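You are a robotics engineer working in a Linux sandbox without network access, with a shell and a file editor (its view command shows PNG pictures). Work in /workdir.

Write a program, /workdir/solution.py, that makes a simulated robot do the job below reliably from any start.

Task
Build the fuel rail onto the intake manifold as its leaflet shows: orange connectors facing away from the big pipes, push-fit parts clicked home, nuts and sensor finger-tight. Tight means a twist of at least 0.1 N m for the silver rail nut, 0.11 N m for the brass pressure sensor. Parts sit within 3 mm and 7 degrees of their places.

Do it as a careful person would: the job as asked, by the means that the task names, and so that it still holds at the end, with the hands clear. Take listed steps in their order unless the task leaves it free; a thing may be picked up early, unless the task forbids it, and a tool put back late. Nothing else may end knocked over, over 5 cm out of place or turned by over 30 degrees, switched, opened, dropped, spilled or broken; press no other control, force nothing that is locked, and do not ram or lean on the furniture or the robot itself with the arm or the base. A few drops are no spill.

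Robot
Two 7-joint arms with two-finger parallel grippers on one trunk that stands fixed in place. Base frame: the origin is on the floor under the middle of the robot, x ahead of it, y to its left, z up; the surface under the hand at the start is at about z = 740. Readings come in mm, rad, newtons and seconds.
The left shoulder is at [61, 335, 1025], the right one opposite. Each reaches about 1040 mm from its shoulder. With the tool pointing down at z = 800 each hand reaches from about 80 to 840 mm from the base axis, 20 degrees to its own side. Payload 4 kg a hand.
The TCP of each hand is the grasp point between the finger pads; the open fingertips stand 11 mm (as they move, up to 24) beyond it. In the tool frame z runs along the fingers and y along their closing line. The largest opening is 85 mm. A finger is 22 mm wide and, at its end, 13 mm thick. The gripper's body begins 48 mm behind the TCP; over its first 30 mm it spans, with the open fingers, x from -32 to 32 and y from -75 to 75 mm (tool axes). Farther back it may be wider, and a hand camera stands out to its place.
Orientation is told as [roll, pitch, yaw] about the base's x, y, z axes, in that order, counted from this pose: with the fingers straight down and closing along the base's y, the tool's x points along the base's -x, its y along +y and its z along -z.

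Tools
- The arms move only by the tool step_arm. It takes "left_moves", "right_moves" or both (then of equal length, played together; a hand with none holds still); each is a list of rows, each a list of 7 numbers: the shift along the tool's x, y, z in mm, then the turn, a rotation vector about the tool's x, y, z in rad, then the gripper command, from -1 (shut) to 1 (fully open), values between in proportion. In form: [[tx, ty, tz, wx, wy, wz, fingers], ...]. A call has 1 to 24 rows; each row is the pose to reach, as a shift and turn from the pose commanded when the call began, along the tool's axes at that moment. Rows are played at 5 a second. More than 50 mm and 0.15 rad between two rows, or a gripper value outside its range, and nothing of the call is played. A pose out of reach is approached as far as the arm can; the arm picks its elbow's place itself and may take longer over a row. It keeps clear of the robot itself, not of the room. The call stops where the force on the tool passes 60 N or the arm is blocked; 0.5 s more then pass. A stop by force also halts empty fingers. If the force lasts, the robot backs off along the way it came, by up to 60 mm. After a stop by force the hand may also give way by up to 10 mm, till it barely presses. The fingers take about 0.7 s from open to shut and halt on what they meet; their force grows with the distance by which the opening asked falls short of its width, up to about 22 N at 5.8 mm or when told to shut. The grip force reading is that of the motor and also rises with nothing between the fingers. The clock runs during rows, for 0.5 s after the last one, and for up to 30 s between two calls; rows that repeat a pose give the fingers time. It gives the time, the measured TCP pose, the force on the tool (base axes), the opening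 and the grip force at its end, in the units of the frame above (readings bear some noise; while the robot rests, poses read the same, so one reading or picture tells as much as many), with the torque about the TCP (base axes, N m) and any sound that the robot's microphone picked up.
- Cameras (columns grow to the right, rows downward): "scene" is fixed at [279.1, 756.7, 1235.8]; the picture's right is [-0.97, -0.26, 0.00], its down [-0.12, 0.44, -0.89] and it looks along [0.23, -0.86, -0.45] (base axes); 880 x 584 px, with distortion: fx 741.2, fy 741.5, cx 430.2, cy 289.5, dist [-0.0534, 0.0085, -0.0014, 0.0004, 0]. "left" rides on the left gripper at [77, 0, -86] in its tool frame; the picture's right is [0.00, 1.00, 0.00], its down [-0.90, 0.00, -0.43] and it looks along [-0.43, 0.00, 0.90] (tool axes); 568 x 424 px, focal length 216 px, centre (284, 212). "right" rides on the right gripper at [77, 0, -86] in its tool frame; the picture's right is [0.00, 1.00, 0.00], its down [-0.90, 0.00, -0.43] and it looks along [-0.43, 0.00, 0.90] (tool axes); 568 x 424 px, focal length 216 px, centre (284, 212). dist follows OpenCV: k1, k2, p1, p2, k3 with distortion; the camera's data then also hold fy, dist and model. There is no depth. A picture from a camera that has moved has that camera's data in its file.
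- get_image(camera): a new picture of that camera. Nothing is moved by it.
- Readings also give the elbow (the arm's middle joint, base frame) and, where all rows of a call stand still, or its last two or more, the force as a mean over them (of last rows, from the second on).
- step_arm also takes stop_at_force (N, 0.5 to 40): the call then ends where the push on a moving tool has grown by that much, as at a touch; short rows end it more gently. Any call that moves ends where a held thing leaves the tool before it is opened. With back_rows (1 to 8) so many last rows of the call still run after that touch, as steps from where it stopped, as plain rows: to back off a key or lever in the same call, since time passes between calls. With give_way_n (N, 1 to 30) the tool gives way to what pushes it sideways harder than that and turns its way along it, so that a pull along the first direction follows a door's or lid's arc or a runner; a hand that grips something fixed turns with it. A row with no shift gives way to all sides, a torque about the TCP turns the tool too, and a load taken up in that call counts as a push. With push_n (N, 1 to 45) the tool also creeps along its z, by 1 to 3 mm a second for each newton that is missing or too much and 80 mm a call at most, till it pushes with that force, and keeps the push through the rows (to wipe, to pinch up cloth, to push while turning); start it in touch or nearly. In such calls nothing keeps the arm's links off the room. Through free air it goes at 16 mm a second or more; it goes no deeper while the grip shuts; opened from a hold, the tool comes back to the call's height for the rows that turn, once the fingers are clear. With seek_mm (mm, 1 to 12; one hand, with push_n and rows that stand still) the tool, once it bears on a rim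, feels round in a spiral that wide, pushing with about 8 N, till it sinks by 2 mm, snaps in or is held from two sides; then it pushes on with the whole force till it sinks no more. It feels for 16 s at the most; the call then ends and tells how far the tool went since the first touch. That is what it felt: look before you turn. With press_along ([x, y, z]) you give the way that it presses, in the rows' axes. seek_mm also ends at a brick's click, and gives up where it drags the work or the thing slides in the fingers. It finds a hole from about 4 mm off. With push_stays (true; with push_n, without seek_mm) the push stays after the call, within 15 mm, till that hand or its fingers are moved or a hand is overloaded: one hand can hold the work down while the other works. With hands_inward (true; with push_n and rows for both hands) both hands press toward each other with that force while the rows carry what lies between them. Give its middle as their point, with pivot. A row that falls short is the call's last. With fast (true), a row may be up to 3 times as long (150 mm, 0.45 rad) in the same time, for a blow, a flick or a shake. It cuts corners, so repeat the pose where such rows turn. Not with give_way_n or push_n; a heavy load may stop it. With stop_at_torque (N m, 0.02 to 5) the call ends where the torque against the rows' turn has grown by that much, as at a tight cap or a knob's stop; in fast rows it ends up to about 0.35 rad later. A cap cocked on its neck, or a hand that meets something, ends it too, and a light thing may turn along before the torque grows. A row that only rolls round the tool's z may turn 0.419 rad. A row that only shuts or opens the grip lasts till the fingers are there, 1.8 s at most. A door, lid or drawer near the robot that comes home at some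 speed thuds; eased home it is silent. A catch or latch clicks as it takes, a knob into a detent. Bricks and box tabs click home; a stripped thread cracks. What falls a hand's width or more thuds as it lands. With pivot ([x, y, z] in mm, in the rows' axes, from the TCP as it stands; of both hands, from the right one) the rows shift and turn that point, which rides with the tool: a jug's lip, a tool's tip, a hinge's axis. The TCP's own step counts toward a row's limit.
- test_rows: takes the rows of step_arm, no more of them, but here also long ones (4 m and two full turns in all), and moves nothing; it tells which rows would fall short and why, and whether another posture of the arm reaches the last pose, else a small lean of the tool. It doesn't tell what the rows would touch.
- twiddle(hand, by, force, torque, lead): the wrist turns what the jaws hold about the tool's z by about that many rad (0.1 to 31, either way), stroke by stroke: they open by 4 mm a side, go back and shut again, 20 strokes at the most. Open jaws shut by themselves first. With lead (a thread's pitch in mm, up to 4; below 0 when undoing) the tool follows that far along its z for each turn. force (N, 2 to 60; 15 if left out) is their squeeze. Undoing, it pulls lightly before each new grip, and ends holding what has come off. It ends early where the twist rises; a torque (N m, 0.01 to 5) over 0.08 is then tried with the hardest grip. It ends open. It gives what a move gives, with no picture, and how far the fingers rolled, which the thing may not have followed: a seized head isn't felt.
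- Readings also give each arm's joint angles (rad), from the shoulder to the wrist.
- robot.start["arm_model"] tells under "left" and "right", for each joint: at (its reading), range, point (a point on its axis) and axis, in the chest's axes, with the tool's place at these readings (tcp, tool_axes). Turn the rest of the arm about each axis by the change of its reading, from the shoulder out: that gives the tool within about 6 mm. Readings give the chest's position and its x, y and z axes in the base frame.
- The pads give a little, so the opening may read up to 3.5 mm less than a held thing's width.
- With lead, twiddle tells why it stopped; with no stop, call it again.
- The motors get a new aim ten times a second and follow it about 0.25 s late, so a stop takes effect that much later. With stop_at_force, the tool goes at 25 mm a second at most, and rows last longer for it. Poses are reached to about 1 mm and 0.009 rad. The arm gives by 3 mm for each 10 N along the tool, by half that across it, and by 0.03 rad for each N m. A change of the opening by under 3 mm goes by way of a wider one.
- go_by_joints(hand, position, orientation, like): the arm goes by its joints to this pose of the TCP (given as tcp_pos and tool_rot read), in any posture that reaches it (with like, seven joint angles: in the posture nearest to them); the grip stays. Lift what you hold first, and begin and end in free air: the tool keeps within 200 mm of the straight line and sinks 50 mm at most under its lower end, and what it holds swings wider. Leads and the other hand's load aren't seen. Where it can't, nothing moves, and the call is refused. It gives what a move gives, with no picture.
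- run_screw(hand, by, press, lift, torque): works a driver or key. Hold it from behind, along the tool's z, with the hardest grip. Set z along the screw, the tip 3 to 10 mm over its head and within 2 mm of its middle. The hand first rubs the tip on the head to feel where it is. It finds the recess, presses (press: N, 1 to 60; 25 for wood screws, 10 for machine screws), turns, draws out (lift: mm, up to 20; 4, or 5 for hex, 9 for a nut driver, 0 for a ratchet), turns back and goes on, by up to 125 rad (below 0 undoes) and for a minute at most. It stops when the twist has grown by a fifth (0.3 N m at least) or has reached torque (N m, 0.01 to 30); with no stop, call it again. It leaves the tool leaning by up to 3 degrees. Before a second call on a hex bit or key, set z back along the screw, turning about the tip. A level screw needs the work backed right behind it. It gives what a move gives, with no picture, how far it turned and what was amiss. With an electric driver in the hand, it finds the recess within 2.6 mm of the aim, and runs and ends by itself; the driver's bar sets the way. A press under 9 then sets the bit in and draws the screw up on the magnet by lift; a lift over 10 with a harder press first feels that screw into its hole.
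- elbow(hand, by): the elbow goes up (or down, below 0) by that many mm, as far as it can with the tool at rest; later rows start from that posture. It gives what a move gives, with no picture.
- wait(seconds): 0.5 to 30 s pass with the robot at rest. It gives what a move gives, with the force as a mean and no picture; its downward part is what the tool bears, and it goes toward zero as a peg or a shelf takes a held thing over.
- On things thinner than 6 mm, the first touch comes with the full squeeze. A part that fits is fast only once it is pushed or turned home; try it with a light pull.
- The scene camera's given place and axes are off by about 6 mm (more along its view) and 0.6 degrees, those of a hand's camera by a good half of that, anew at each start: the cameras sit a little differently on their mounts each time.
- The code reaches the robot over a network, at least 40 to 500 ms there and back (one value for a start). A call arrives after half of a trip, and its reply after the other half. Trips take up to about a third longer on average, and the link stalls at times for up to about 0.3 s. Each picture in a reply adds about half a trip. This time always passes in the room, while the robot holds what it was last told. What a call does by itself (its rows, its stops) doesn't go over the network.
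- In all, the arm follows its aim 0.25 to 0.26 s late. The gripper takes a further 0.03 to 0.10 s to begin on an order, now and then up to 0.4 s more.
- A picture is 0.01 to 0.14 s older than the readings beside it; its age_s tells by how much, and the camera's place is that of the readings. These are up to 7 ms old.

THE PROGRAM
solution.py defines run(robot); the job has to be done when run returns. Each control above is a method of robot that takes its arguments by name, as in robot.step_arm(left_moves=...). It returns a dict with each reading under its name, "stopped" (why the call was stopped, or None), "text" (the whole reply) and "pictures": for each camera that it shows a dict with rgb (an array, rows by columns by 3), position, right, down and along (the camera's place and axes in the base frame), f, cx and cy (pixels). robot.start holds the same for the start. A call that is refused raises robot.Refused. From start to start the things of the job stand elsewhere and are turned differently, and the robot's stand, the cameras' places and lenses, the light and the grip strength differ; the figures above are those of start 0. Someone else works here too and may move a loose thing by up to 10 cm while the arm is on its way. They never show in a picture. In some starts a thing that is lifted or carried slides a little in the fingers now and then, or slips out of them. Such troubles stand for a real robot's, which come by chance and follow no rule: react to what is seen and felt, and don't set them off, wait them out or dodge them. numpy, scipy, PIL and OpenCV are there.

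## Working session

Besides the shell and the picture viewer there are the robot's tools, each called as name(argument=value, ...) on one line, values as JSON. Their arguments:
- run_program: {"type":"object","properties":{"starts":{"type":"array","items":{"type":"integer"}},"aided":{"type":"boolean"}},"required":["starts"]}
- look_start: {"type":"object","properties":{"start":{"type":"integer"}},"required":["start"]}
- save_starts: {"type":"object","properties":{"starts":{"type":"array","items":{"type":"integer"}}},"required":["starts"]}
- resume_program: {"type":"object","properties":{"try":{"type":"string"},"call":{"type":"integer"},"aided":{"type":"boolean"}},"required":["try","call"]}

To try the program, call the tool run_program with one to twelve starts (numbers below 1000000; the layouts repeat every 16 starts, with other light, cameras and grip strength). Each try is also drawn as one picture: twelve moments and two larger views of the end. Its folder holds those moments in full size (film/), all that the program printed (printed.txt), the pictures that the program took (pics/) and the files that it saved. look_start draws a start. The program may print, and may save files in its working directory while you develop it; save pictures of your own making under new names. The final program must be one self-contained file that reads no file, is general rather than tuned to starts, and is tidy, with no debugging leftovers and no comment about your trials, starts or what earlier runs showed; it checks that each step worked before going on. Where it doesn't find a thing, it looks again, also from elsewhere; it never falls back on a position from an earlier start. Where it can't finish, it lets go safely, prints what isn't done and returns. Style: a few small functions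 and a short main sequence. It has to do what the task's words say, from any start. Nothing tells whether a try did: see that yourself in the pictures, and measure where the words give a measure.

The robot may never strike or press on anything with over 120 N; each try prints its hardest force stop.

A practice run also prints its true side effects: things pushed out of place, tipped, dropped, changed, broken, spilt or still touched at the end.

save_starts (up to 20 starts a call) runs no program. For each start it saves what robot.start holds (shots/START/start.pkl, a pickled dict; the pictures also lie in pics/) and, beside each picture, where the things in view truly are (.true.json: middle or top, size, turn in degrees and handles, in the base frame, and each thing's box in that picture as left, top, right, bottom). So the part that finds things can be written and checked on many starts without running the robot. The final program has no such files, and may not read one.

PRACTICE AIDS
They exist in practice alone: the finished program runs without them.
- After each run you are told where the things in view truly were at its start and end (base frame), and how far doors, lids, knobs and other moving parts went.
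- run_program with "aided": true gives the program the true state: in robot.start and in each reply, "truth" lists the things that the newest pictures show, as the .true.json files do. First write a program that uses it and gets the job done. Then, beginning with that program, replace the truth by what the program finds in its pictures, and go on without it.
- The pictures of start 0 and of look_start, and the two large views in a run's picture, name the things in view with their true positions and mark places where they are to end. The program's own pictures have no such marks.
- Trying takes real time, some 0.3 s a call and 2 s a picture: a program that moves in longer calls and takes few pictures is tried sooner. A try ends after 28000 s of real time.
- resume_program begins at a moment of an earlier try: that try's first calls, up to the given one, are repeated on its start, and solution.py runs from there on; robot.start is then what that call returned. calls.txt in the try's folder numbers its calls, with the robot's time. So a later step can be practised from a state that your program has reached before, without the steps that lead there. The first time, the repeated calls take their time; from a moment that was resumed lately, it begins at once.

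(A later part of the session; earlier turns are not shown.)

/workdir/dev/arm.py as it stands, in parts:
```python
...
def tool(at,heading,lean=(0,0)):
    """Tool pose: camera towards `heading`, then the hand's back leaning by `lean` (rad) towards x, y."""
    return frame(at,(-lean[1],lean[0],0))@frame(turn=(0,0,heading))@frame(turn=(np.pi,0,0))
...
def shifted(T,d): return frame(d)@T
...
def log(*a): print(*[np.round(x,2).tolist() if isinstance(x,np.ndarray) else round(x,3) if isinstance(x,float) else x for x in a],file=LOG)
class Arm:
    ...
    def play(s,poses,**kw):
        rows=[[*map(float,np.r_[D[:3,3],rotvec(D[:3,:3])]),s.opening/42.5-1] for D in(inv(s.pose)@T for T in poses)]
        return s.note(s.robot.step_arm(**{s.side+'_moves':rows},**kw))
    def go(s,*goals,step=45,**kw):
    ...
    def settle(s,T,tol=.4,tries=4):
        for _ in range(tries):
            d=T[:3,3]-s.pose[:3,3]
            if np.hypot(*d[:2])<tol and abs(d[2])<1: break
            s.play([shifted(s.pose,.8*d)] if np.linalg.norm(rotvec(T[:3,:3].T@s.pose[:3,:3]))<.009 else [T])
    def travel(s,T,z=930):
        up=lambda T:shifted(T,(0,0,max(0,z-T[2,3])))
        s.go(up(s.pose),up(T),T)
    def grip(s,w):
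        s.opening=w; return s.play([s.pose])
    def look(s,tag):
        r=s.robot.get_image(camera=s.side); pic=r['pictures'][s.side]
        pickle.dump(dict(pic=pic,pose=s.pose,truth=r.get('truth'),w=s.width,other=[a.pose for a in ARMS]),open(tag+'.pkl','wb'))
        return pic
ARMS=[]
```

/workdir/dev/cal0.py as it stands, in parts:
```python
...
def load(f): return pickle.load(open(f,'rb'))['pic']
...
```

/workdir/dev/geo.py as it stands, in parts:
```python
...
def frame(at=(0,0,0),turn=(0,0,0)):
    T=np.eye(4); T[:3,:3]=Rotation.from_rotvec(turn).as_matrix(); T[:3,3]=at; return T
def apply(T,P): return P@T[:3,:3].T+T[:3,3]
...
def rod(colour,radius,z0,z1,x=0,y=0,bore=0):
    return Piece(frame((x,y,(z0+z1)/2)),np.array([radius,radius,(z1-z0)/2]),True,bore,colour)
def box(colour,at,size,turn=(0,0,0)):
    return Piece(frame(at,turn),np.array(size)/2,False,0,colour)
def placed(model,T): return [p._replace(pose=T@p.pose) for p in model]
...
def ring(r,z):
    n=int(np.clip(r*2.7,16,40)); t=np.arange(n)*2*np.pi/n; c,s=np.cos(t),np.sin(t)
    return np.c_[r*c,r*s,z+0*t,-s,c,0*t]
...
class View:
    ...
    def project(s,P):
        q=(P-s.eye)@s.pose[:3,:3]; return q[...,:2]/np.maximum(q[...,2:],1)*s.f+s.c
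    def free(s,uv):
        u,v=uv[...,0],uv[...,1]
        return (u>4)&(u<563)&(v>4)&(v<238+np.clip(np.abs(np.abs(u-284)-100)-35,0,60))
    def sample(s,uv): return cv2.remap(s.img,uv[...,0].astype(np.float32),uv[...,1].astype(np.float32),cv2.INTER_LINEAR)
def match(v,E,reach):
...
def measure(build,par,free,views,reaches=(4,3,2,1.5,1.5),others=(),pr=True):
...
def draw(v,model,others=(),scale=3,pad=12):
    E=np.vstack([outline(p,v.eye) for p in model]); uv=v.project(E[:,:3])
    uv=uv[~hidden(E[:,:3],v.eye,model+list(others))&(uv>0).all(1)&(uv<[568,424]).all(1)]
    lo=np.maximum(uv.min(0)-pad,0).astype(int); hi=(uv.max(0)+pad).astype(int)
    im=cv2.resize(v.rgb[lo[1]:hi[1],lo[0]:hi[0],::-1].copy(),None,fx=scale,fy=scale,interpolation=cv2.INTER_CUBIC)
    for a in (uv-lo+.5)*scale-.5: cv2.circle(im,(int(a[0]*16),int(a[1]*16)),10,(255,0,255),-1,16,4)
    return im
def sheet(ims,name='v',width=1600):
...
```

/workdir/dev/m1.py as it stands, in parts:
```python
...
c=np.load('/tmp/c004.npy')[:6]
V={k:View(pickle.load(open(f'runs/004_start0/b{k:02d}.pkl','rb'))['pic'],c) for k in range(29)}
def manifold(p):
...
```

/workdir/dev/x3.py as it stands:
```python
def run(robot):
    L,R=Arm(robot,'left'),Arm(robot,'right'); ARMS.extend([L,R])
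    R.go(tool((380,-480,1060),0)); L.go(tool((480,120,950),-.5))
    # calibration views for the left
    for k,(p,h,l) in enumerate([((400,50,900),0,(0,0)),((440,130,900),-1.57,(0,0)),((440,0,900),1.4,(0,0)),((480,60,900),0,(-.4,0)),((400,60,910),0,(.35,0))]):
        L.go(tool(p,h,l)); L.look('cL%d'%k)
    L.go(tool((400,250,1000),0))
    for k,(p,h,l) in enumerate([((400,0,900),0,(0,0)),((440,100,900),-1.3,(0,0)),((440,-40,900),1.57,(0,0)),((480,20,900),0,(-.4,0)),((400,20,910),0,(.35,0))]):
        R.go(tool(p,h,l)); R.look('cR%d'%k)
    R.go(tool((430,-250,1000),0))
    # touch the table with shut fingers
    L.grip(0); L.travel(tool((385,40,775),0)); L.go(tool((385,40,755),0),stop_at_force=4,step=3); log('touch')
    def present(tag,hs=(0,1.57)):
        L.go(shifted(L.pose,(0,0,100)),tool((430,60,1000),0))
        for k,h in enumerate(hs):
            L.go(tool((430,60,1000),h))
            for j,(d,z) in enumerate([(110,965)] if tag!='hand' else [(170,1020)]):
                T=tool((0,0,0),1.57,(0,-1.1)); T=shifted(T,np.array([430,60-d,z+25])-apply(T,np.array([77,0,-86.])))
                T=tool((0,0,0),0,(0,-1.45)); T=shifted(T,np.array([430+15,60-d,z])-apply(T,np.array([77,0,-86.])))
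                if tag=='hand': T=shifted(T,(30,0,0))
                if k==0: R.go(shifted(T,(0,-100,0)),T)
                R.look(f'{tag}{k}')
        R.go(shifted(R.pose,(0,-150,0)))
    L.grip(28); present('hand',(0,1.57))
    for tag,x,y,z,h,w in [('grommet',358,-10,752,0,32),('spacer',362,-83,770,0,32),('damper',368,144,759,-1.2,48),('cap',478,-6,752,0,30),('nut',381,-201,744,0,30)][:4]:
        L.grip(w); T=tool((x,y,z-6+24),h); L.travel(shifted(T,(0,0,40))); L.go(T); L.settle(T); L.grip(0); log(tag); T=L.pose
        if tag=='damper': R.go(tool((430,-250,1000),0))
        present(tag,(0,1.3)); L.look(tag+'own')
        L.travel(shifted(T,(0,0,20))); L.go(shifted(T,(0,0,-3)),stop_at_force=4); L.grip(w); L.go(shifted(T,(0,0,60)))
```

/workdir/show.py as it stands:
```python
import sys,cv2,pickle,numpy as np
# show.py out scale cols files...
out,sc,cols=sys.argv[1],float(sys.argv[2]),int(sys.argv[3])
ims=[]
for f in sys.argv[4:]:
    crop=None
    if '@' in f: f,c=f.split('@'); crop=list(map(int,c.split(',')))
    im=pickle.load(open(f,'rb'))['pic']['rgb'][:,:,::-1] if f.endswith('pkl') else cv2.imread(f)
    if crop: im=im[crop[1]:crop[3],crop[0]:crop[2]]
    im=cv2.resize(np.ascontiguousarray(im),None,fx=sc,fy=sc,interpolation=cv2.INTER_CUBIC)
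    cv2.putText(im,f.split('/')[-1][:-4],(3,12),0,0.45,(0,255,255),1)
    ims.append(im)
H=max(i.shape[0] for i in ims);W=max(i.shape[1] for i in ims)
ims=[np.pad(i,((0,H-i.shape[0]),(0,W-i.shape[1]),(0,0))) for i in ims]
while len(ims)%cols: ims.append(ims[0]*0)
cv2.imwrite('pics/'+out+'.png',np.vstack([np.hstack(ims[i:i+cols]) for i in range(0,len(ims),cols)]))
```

View /workdir/pics/v.png

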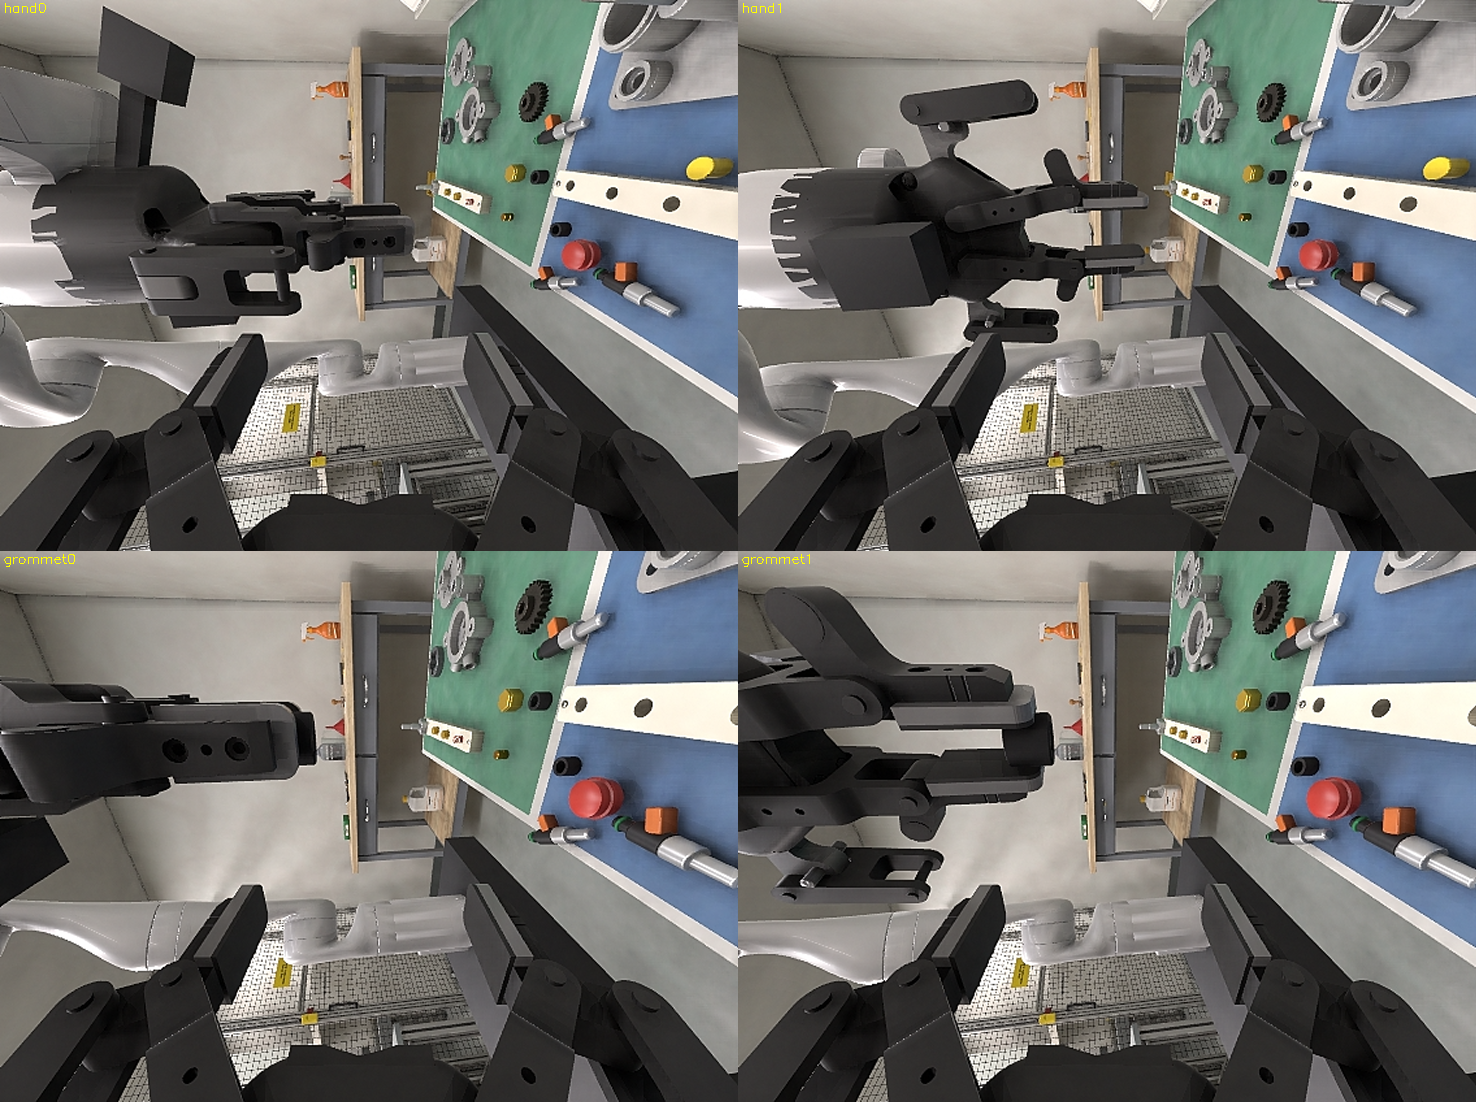

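```bash
cd /workdir
python3 - <<'E'
s=open('dev/x3.py').read()
s=s.replace("R.go(shifted(R.pose,(0,-150,0)))","R.go(shifted(R.pose,(0,-150,0)),tool((400,-450,1030),0))")
s=s.replace("    L.grip(28); present('hand',(0,1.57))\n","")
s=s.replace("[('grommet',358,-10,752,0,32),('spacer',362,-83,770,0,32),('damper',368,144,759,-1.2,48),('cap',478,-6,752,0,30),('nut',381,-201,744,0,30)][:4]","[('spacer',362,-83,775,0,32),('damper',368,144,762,-1.2,48),('cap',478,-6,756,0,30),('nut',381,-201,751,0,30),('sensor',330,-221,776,0,34),('inj',360,101,749,1.57-.035,32)]")
s=s.replace("        if tag=='damper': R.go(tool((430,-250,1000),0))\n","")
s=s.replace("    L.grip(0); L.travel(tool((385,40,775),0)); L.go(tool((385,40,755),0),stop_at_force=4,step=3); log('touch')\n","")
s=s.replace("R.go(tool((430,-250,1000),0))","R.go(tool((400,-480,1030),0))").replace("(400,-450,1030)","(400,-480,1030)")
s=s.replace("(110,965)","(100,955)")
open('dev/x3.py','w').write(s)
E
cat dev/geo.py dev/arm.py dev/x3.py > solution.py
cat > dev/cal2.py <<'E'
import sys; sys.path.insert(0,'dev')
from geo import *
def ortho(v,z,lo,size):
    X,Y=np.meshgrid(lo[0]+np.arange(size[0]),lo[1]+np.arange(size[1]),indexing='ij')
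    uv=v.project(np.dstack([X,Y,0*X+z])); return v.sample(uv),v.free(uv)
def hole_map(v,z,r,lo,size):
    im,ok=ortho(v,z,lo,size); L=np.log(im.mean(2)+10); tot=0
    for t in np.arange(12)*np.pi/6:
        sh=lambda q:cv2.warpAffine(L,np.float32([[1,0,q*np.cos(t)],[0,1,q*np.sin(t)]]),L.shape[::-1])
        tot=tot+np.clip((sh(r+2)-sh(r-2))/.15,-1,1)/12
    return tot*ok
def peaks(m,lo,least):
    m=cv2.GaussianBlur(m,(0,0),1); i,j=np.nonzero((m==cv2.dilate(m,np.ones((9,9))))&(m>least))
    return np.c_[i+lo[0],j+lo[1],m[i,j]]
HOLES=np.array([-90,-25.3,27.8,77.8,127.8,177.8])
def calib(pics,rack=(434.7,0),holes=HOLES,pr=True):
    vs=[View(p,np.zeros(6)) for p in pics]; obs=[]; lo=(rack[0]-30,rack[1]-130)
    for k,v in enumerate(vs):
        P=peaks(hole_map(v,767,5.5,lo,(60,340)),lo,.6)
        for j,y in enumerate(holes):
            d=np.hypot(P[:,0]-rack[0],P[:,1]-rack[1]-y)
            if len(d) and d.min()<16: obs.append((k,j,v.project(np.r_[P[d.argmin(),:2],767])))
    def cam(v,x): return View.__new__(View)
    def pr_(k,x,P):
        v=vs[k]; v.pose=v.nominal@frame(x[:3],x[3:6]); v.eye=v.pose[:3,3]; return v.project(P)
    C=lambda x,j:np.array([x[6]+x[9]*holes[j],x[7]+holes[j]+(x[10] if j==0 else 0),x[8]])
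    x=least_squares(lambda x:np.r_[np.concatenate([pr_(k,x,C(x,j))-q for k,j,q in obs]),x[10]*.01],np.r_[np.zeros(6),rack,767,0,0],loss='soft_l1').x
    if pr: print(len(obs),np.round(x,4).tolist())
    E=ring(5.5,0)
    for reach in(2,1.5):
        M=[]
        for k,j,q in obs: pr_(k,x,C(x,j)); M.append((k,j,*match(vs[k],E+np.r_[C(x,j),0,0,0],reach)))
        f=lambda x:np.r_[np.concatenate([((pr_(k,x,C(x,j)+E[:,:3])-q)*n).sum(1)*w for k,j,q,n,w in M]),x[10]*.01]
        x=least_squares(f,x,loss='soft_l1',f_scale=.3).x
    if pr: print(np.round(x,4).tolist(),np.median(abs(f(x))))
    return x[:6]
if __name__=='__main__':
    for a in 'LR':
        np.save(f'/tmp/c006{a}.npy',calib([pickle.load(open(f'runs/006_start0/c{a}{k}.pkl','rb'))['pic'] for k in range(5)]))
    print(np.load('/tmp/c004.npy'))
E
python3 dev/cal2.py
```

```text
23 [3.3819, 4.5088, 3.9085, 0.0015, -0.0021, -0.0002, 434.6971, -0.034, 769.4894, 0.0005, 4.8586]
[3.5402, 2.6249, 4.92, -0.0033, -0.0021, -0.0032, 434.7306, 0.0362, 767.3632, -0.0024, 4.717] 0.1598123000054717
22 [1.2326, -4.2185, 0.9209, -0.0012, 0.0008, 0.0035, 435.0696, 0.314, 766.7702, -0.0032, 4.801]
[1.9009, -3.7894, 1.2367, 0.001, -0.0022, 0.0028, 434.9447, 0.4347, 766.7422, -0.0023, 4.8039] 0.10310988198769651
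[ 3.64659165e+00  2.05192103e+00  4.96402138e+00 -5.40544452e-03
 -2.86536026e-03 -2.01741518e-03  2.18141388e-04]
```

run_program(starts=[0])

```text
start 0: the program ran to its end; ended at 275 s after 143 calls; force stops 0; side effects: none; picture: runs/007_start0/film.png
truly, at the start (base frame, mm): intake manifold middle [550.0, 1.0, 803.0], turned -90.0 degrees; fuel rail middle [643.0, 3.0, 778.0], turned -90.0 degrees; injector grommet middle [381.0, 195.0, 747.0], turned 130.0 degrees; injector grommet middle [358.0, -10.0, 747.0], turned -179.0 degrees; injector grommet middle [432.0, -204.0, 747.0], turned 174.0 degrees; injector grommet middle [435.0, 254.0, 747.0], turned 137.0 degrees; rail spacer middle [362.0, -83.0, 760.0], turned -148.0 degrees; rail spacer middle [480.0, -284.0, 760.0], turned -66.0 degrees; brass pressure sensor middle [330.0, -221.0, 760.0], turned 144.0 degrees; red pulse damper middle [368.0, 144.0, 757.0], turned -89.0 degrees; fuel injector middle [360.0, 92.0, 748.0], turned 178.0 degrees; fuel injector middle [495.0, 240.0, 748.0], turned -167.0 degrees; fuel injector middle [322.0, 183.0, 748.0], turned -150.0 degrees; fuel injector middle [699.0, 7.0, 748.0], turned 0.0 degrees; silver rail nut middle [381.0, -201.0, 745.0], turned 9.0 degrees; yellow dust cap middle [478.0, -6.0, 749.0], turned 65.0 degrees
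truly, at the end (base frame, mm): intake manifold middle [550.0, 1.0, 803.0], turned -90.0 degrees; fuel rail middle [643.0, 3.0, 778.0], turned -90.0 degrees; injector grommet middle [381.0, 195.0, 747.0], turned 130.0 degrees; injector grommet middle [358.0, -10.0, 747.0], turned -179.0 degrees; injector grommet middle [432.0, -204.0, 747.0], turned 174.0 degrees; injector grommet middle [435.0, 254.0, 747.0], turned 137.0 degrees; rail spacer middle [362.0, -83.0, 760.0], turned -148.0 degrees; rail spacer middle [480.0, -284.0, 760.0], turned -66.0 degrees; brass pressure sensor middle [331.0, -222.0, 760.0], turned 145.0 degrees; red pulse damper middle [369.0, 145.0, 757.0], turned -88.0 degrees; fuel injector middle [362.0, 89.0, 751.0], turned 177.0 degrees; fuel injector middle [495.0, 240.0, 748.0], turned -167.0 degrees; fuel injector middle [322.0, 183.0, 748.0], turned -150.0 degrees; fuel injector middle [699.0, 7.0, 748.0], turned 0.0 degrees; silver rail nut middle [381.0, -200.0, 745.0], turned 10.0 degrees; yellow dust cap middle [478.0, -6.0, 749.0], turned 66.0 degrees
```

```bash
cd /workdir; grep -B1 -E '^(spacer|damper|cap|nut|sensor|inj)' runs/007_start0/log.txt | cut -c1-120; python3 show.py v 2.2 4 runs/007_start0/{spacer,damper,cap,nut,sensor,inj}{0,1}.pkl@170,60,350,220 runs/007_start0/{damper,nut,sensor,inj}own.pkl@194,190,374,350
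```

```text
l 69.8 [361.2, -83.2, 792.6, -0.01, -0.0, 0.0] w 17.3 21.6 F [-0.4, 0.1, -0.3] M [-0.01, 0.0, 0.03] 
spacer
--
l 105.8 [368.0, 143.9, 780.3, -1.2, -0.0, -0.0] w 32.9 22.0 F [0.5, -0.2, 0.2] M [-0.01, -0.04, 0.0] 
damper
--
l 145.2 [477.5, -5.5, 774.1, -0.0, -0.0, 0.0] w 15.5 21.9 F [0.2, -0.8, -0.1] M [0.0, 0.01, -0.03] 
cap
--
l 178.7 [380.9, -200.8, 768.5, -0.0, -0.0, -0.0] w 15.0 22.1 F [0.1, -0.5, 0.1] M [0.0, 0.0, 0.0] 
nut
--
l 213.0 [330.9, -221.8, 795.4, -0.0, -0.0, 0.01] w 13.3 21.2 F [-0.7, -0.8, 1.5] M [-0.02, -0.02, -0.01] 
sensor
--
l 249.6 [360.7, 100.9, 767.6, 1.53, -0.0, 0.0] w 16.5 21.6 F [-0.4, 0.0, 1.0] M [-0.01, 0.03, 0.02] 
inj
```

View /workdir/pics/v.png

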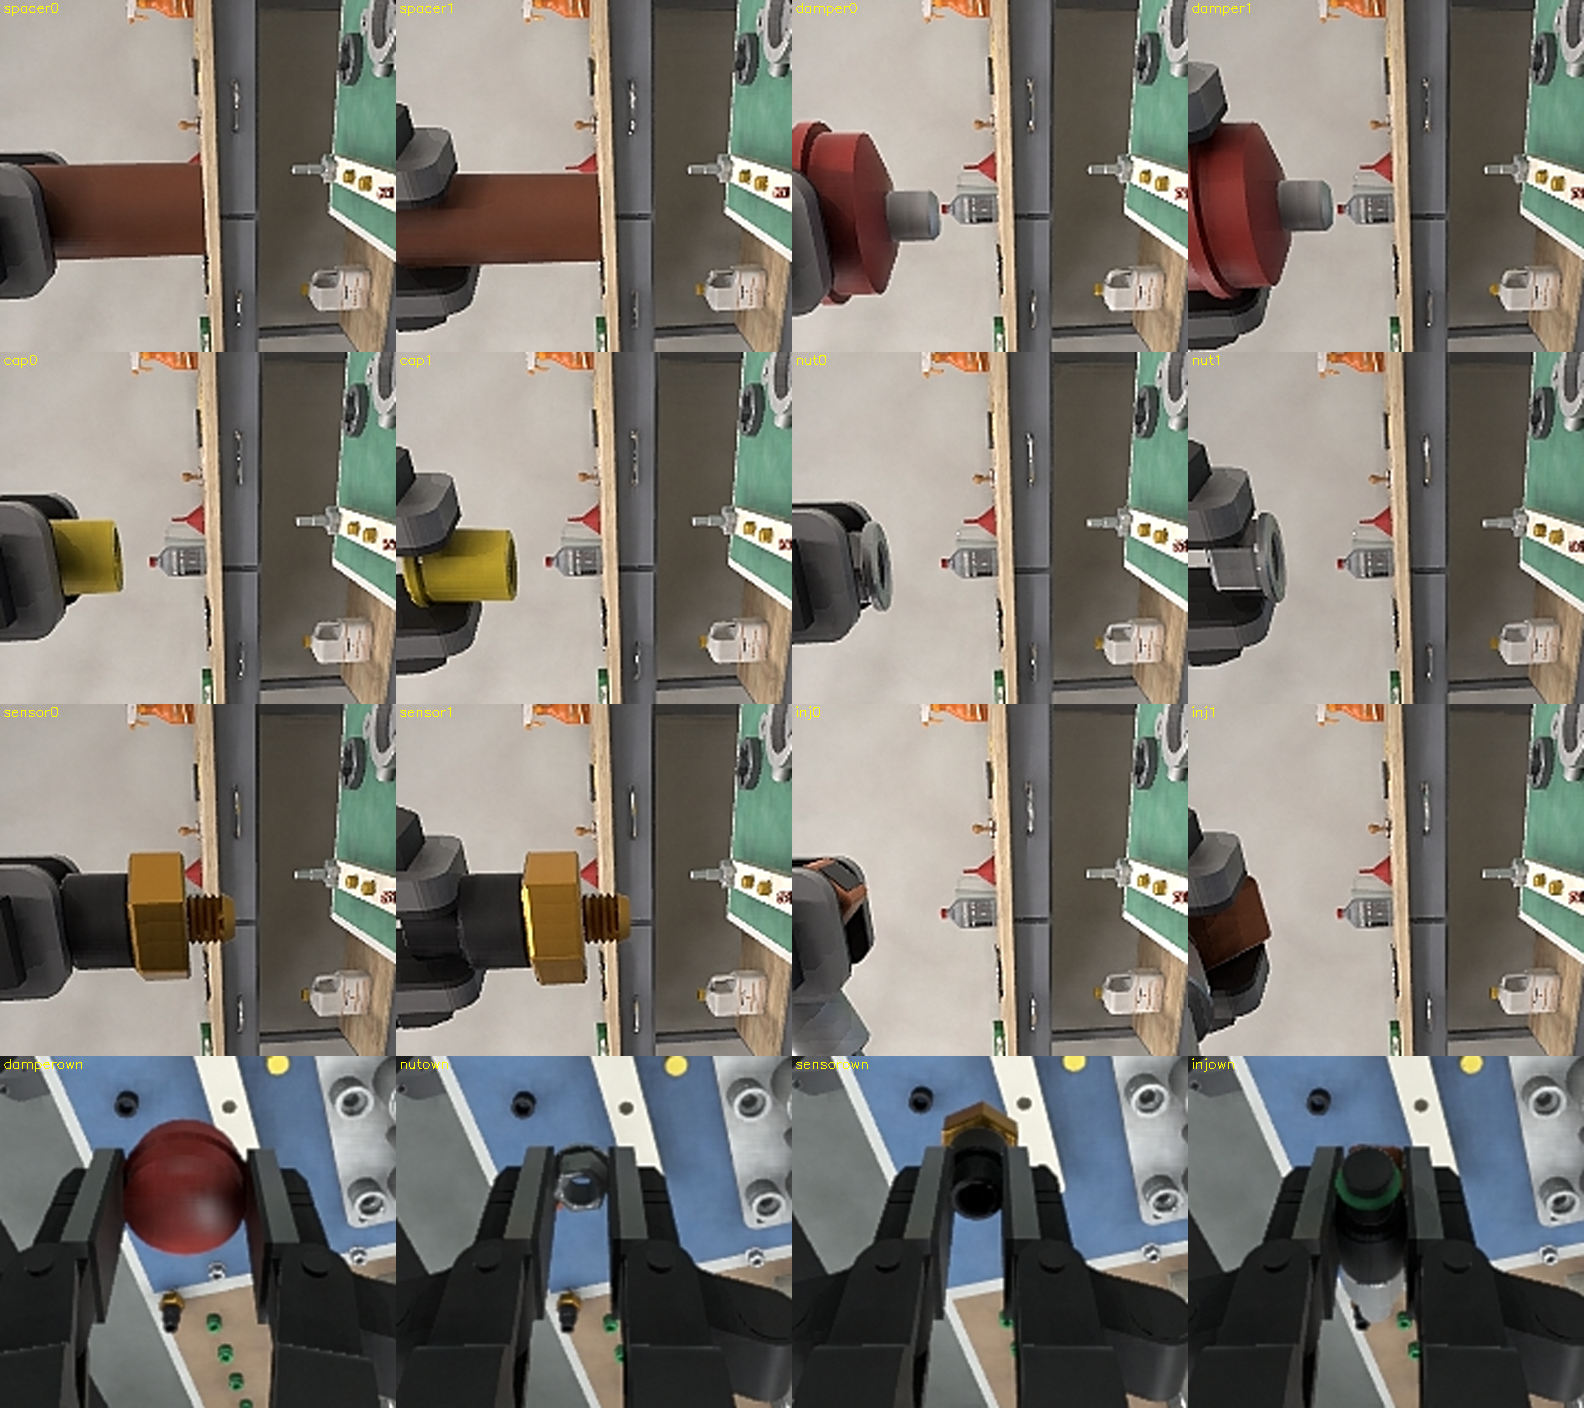

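```bash
cd /workdir; cat > dev/m2.py <<'E'
import sys; sys.path.insert(0,'dev')
from cal2 import *
cL=np.load('/tmp/c004.npy')[:6]; cR=np.load('/tmp/c006R.npy')
V={k:View(pickle.load(open(f'runs/004_start0/b{k:02d}.pkl','rb'))['pic'],cL) for k in range(29)}
def side(tag,run='007'):
    d=pickle.load(open(f'runs/{run}_start0/{tag}.pkl','rb')); v=View(d['pic'],cR); T=d['other'][0]
    # picture rectified on the plane through the tool axis facing the camera
    n=v.eye-T[:3,3]; n[2]=0; n/=np.linalg.norm(n); e=np.cross([0,0,1],n)
    return v,T,e
def rect(tag,run='007',s=8,R=22,z0=8,z1=62,step=5):
    v,T,e=side(tag,run)
    Z,U=np.meshgrid(np.arange(z0,z1,1/s),np.arange(-R,R,1/s),indexing='ij')
    uv=v.project(T[:3,3]+Z[...,None]*T[:3,2]+U[...,None]*e).astype(np.float32)
    im=cv2.remap((255*(v.rgb[:,:,::-1]/255.)**.6).astype(np.uint8),uv[...,0],uv[...,1],cv2.INTER_CUBIC)
    for z in range(z0//step*step+step,z1,step):
        cv2.putText(im,str(z),(0,(z-z0)*s+4),0,.4,(255,0,0),1)
        for u in range(-R//step*step+step,R,step): cv2.circle(im,((u+R)*s,(z-z0)*s),1 if u else 2,(255,0,255),-1)
    return im
def inj(p):
    m=[rod('s',p['r0'],0,p['z0']),rod('s',p['r1'],p['z0'],p['z1']),rod('k',p['r2'],p['z1'],p['z2']),rod('k',p['r3'],p['z2'],p['z3']),rod('g',p['r4'],p['o0'],p['o1']),
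       box('o',(0,-p['cy'],p['cz']),(p['cw'],p['cl'],p['ch']),(np.radians(p['ca']),0,0))]
    return placed(m,frame((p['X'],p['Y'],p['Z']),(0,0,np.radians(p['yaw'])))@frame(turn=(0,np.radians(p['tilt']),0))@frame(turn=(0,0,np.radians(p['roll'])))@frame((0,0,-38)))
if __name__=='__main__':
    ims=[rect(t) for t in('spacer0','damper0','cap0','nut1','sensor0','sensor1')]+[rect('grommet0','006')]
    ims+=[rect(t,'006',s=3,R=110,z0=-135,z1=30,step=20) for t in('hand0','hand1')]
    sheet(ims)
    p=dict(r0=5,z0=22,r1=8.5,z1=38,r2=8.5,z2=62,r3=5.5,z3=76,r4=6.5,o0=69,o1=72,cy=14,cz=52,cw=13,cl=16,ch=11,ca=-25,X=353,Y=92,Z=748.5,yaw=88,tilt=90,roll=10)
    vs=[V[k] for k in(3,4,5,7,9,10,20,24,26)]
    p=measure(inj,p,['X','Y','Z','yaw','tilt','roll'],vs,reaches=(8,6,4,3))
    p=measure(inj,p,list(p),vs,reaches=(4,4,3,3,2,2,1.5,1.5))
    sheet([draw(v,inj(p),scale=4) for v in vs],'w')
E
python3 dev/m2.py
```

```text
{'X': 352.01, 'Y': 92.19, 'Z': 748.21, 'yaw': 88.27, 'tilt': 89.99, 'roll': 6.24} mad 0.54
{'r0': 4.7, 'z0': 20.86, 'r1': 8.35, 'z1': 36.4, 'r2': 8.27, 'z2': 58.73, 'r3': 4.99, 'z3': 73.99, 'r4': 5.91, 'o0': 68.33, 'o1': 70.58, 'cy': 13.08, 'cz': 48.23, 'cw': 12.28, 'cl': 17.39, 'ch': 9.55, 'ca': -25.42, 'X': 352.03, 'Y': 93.76, 'Z': 748.62, 'yaw': 88.73, 'tilt': 89.82, 'roll': 2.94} mad 0.32
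```

View /workdir/pics/v.png

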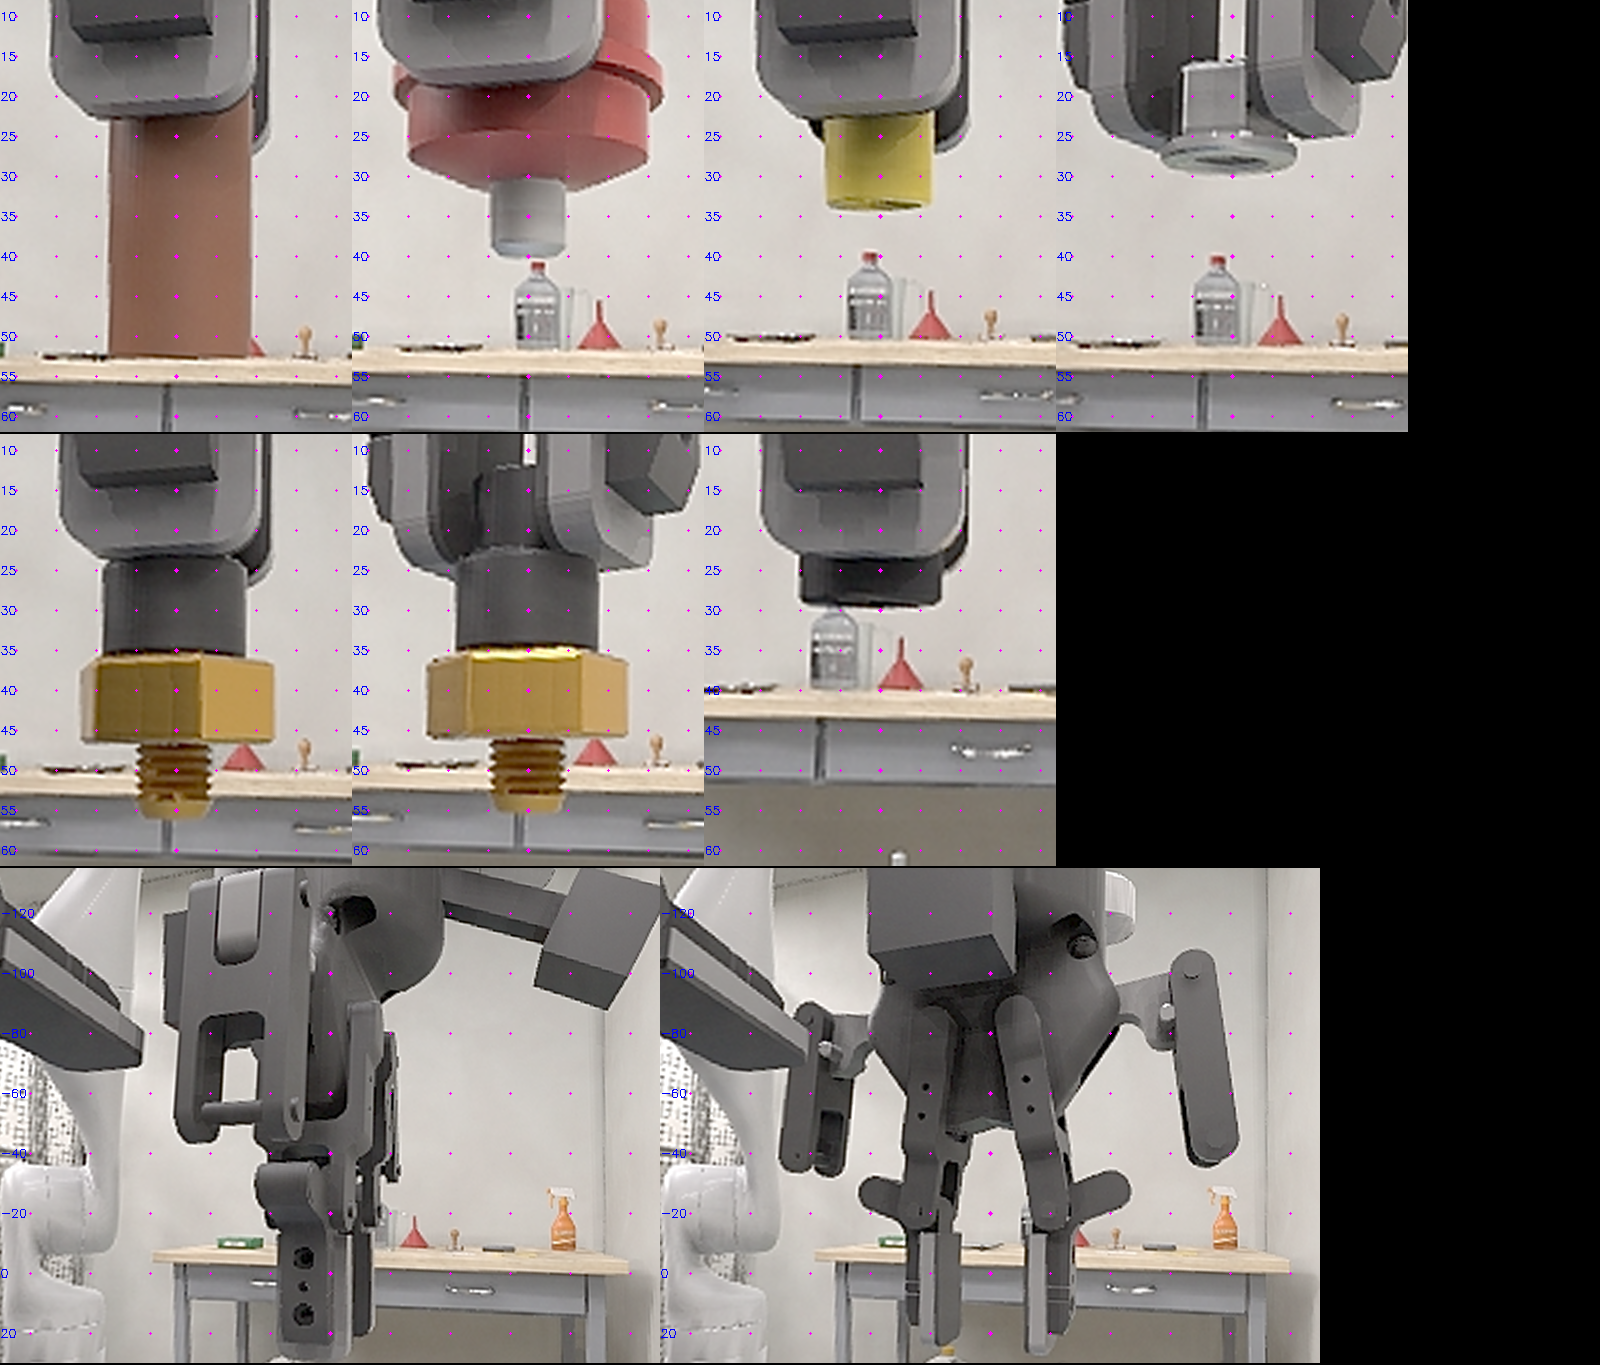

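View /workdir/pics/w.png

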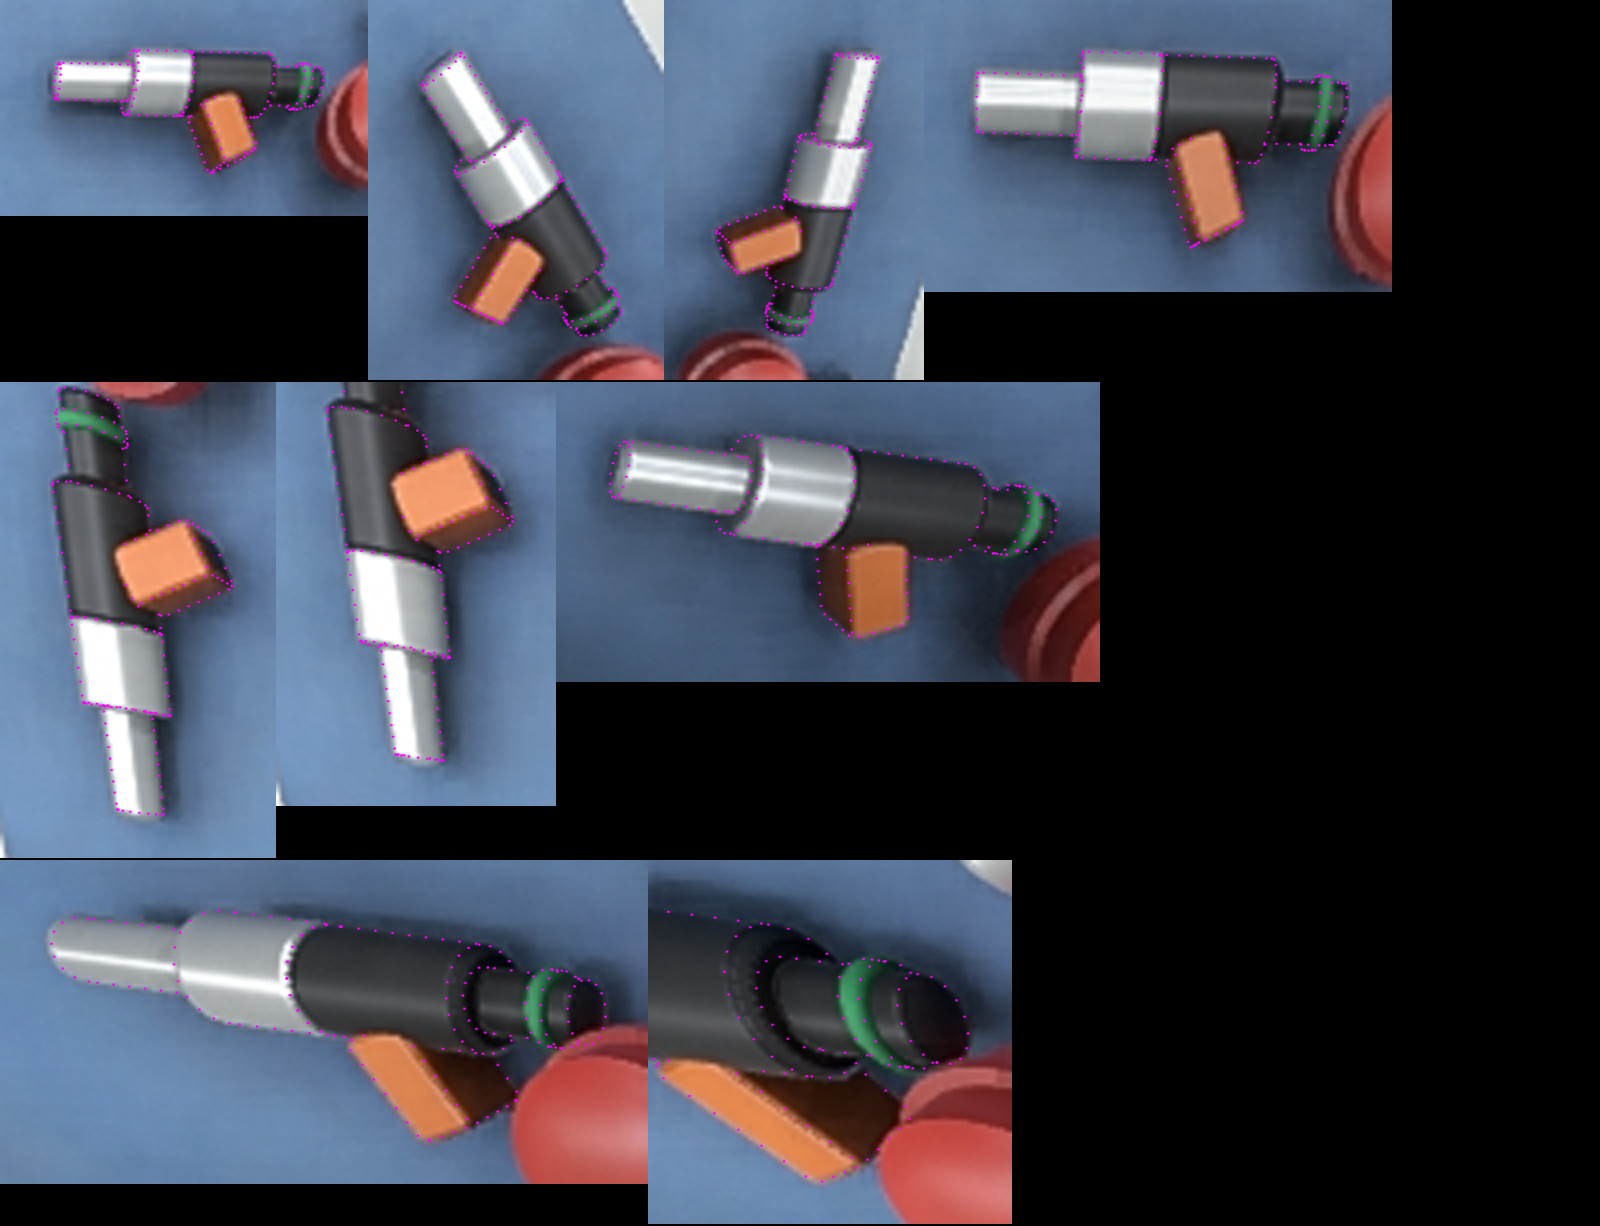

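```bash
cd /workdir
cat > dev/x4.py <<'E'
M=frame((523.8,.44,740),(0,0,np.radians(-89.5)))
def at(x,y,z): return apply(M,np.array([x,y,z*1.]))
def pick(L,x,y,z,h,w):
    L.grip(w); T=tool((x,y,z+24),h); L.travel(shifted(T,(0,0,35))); L.go(T); L.settle(T); L.grip(0); log('picked'); return L.pose[2,3]
def over(L,p,h):
    T=tool(p,h); L.travel(shifted(T,(0,0,15)),z=950); L.go(T); L.settle(T,.3,5); log('over',np.array(p)); return T
def run(robot):
    L,R=Arm(robot,'left'),Arm(robot,'right'); ARMS.extend([L,R])
    R.go(tool((380,-480,1060),0))
    for k,(x,y,bx) in enumerate([(358,-10,48),(381,195,-144),(435,254,-48),(432,-204,144)]):
        z=pick(L,x,y,755-[7,4,7,7][k],0,30)-740
        T=over(L,at(bx,0,28+3+z),0); L.look(f'g{k}')
        if k==3: T=shifted(T,(2,1.5,0)); L.go(T)
        L.go(shifted(T,(0,0,-20)),stop_at_force=5,step=4); log('bottom at',L.pose[2,3]-z-740)
        if k==3: L.play([L.pose]*2,push_n=10,seek_mm=4); log('bottom at',L.pose[2,3]-z-740)
        if k in(0,1):
            for f in(10,20,30): L.play([L.pose]*5,push_n=f); log('bottom at',L.pose[2,3]-z-740)
        L.grip(28); L.go(tool(at(bx,0,24+45),0)); L.look(f'g{k}b'); L.grip(0)
        for f in(4,12,25):
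            L.go(tool(at(bx,0,24+24),0),stop_at_force=f,step=4); log('top at',L.pose[2,3]-764)
        L.go(tool(at(bx,0,24+80),0))
    for k,(x,y,bx) in enumerate([(362,-83,-96)]):
        z=pick(L,x,y,780-14,0,30)-740
        T=over(L,at(bx,34,126+3+z),0); L.look(f's{k}')
        L.go(shifted(T,(0,0,-70)),stop_at_force=5,step=5); log('bottom at',L.pose[2,3]-z-740)
        L.grip(28); L.go(shifted(T,(0,0,10)))
E
cat dev/geo.py dev/arm.py dev/x4.py > solution.py
cat > lg.sh <<'E'
#!/bin/bash
# lg.sh run [from] : compact log
tail -n +${2:-1} runs/$1*/log.txt | sed -E "s/; the commanded pose[^\"']*//; s/stopped in row ([0-9]+) \((left|right) hand\): the force on the tool changed by as much as was asked/STOP\1/; s/, -?0\.0[01]?, -?0\.0[01]?\] w/] w/; s/ M \[[^]]*, ([^],]*)\]/ Mz \1/; s/'stopped': //" | cut -c1-${3:-330}
E
chmod +x lg.sh
```

```text
(no output)
```

run_program(starts=[0])

```text
start 0: the program ran to its end; ended at 174 s after 122 calls; force stops 0; side effects: none; picture: runs/008_start0/film.png
truly, at the start (base frame, mm): intake manifold middle [550.0, 1.0, 803.0], turned -90.0 degrees; fuel rail middle [643.0, 3.0, 778.0], turned -90.0 degrees; injector grommet middle [381.0, 195.0, 747.0], turned 130.0 degrees; injector grommet middle [358.0, -10.0, 747.0], turned -179.0 degrees; injector grommet middle [432.0, -204.0, 747.0], turned 174.0 degrees; injector grommet middle [435.0, 254.0, 747.0], turned 137.0 degrees; rail spacer middle [362.0, -83.0, 760.0], turned -148.0 degrees; rail spacer middle [480.0, -284.0, 760.0], turned -66.0 degrees; brass pressure sensor middle [330.0, -221.0, 760.0], turned 144.0 degrees; red pulse damper middle [368.0, 144.0, 757.0], turned -89.0 degrees; fuel injector middle [360.0, 92.0, 748.0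], turned 178.0 degrees; fuel injector middle [495.0, 240.0, 748.0], turned -167.0 degrees; fuel injector middle [322.0, 183.0, 748.0], turned -150.0 degrees; fuel injector middle [699.0, 7.0, 748.0], turned 0.0 degrees; silver rail nut middle [381.0, -201.0, 745.0], turned 9.0 degrees; yellow dust cap middle [478.0, -6.0, 749.0], turned 65.0 degrees
truly, at the end (base frame, mm): intake manifold middle [553.0, 2.0, 803.0], turned -89.0 degrees; fuel rail middle [643.0, 3.0, 778.0], turned -90.0 degrees; injector grommet middle [523.0, 145.0, 771.0], turned 130.0 degrees; injector grommet middle [527.0, -46.0, 771.0], turned -168.0 degrees; injector grommet middle [530.0, -143.0, 768.0], turned 178.0 degrees; injector grommet middle [526.0, 49.0, 768.0], turned 135.0 degrees; rail spacer middle [478.0, 106.0, 748.0], turned -11.0 degrees; rail spacer middle [480.0, -284.0, 760.0], turned -66.0 degrees; brass pressure sensor middle [330.0, -221.0, 760.0], turned 144.0 degrees; red pulse damper middle [368.0, 144.0, 757.0], turned -89.0 degrees; fuel injector middle [360.0, 92.0, 748.0], turned 178.0 degrees; fuel injector middle [495.0, 240.0, 748.0], turned -167.0 degrees; fuel injector middle [322.0, 183.0, 748.0], turned -150.0 degrees; fuel injector middle [699.0, 7.0, 748.0], turned 0.0 degrees; silver rail nut middle [381.0, -201.0, 745.0], turned 9.0 degrees; yellow dust cap middle [478.0, -6.0, 749.0], turned 65.0 degrees
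```

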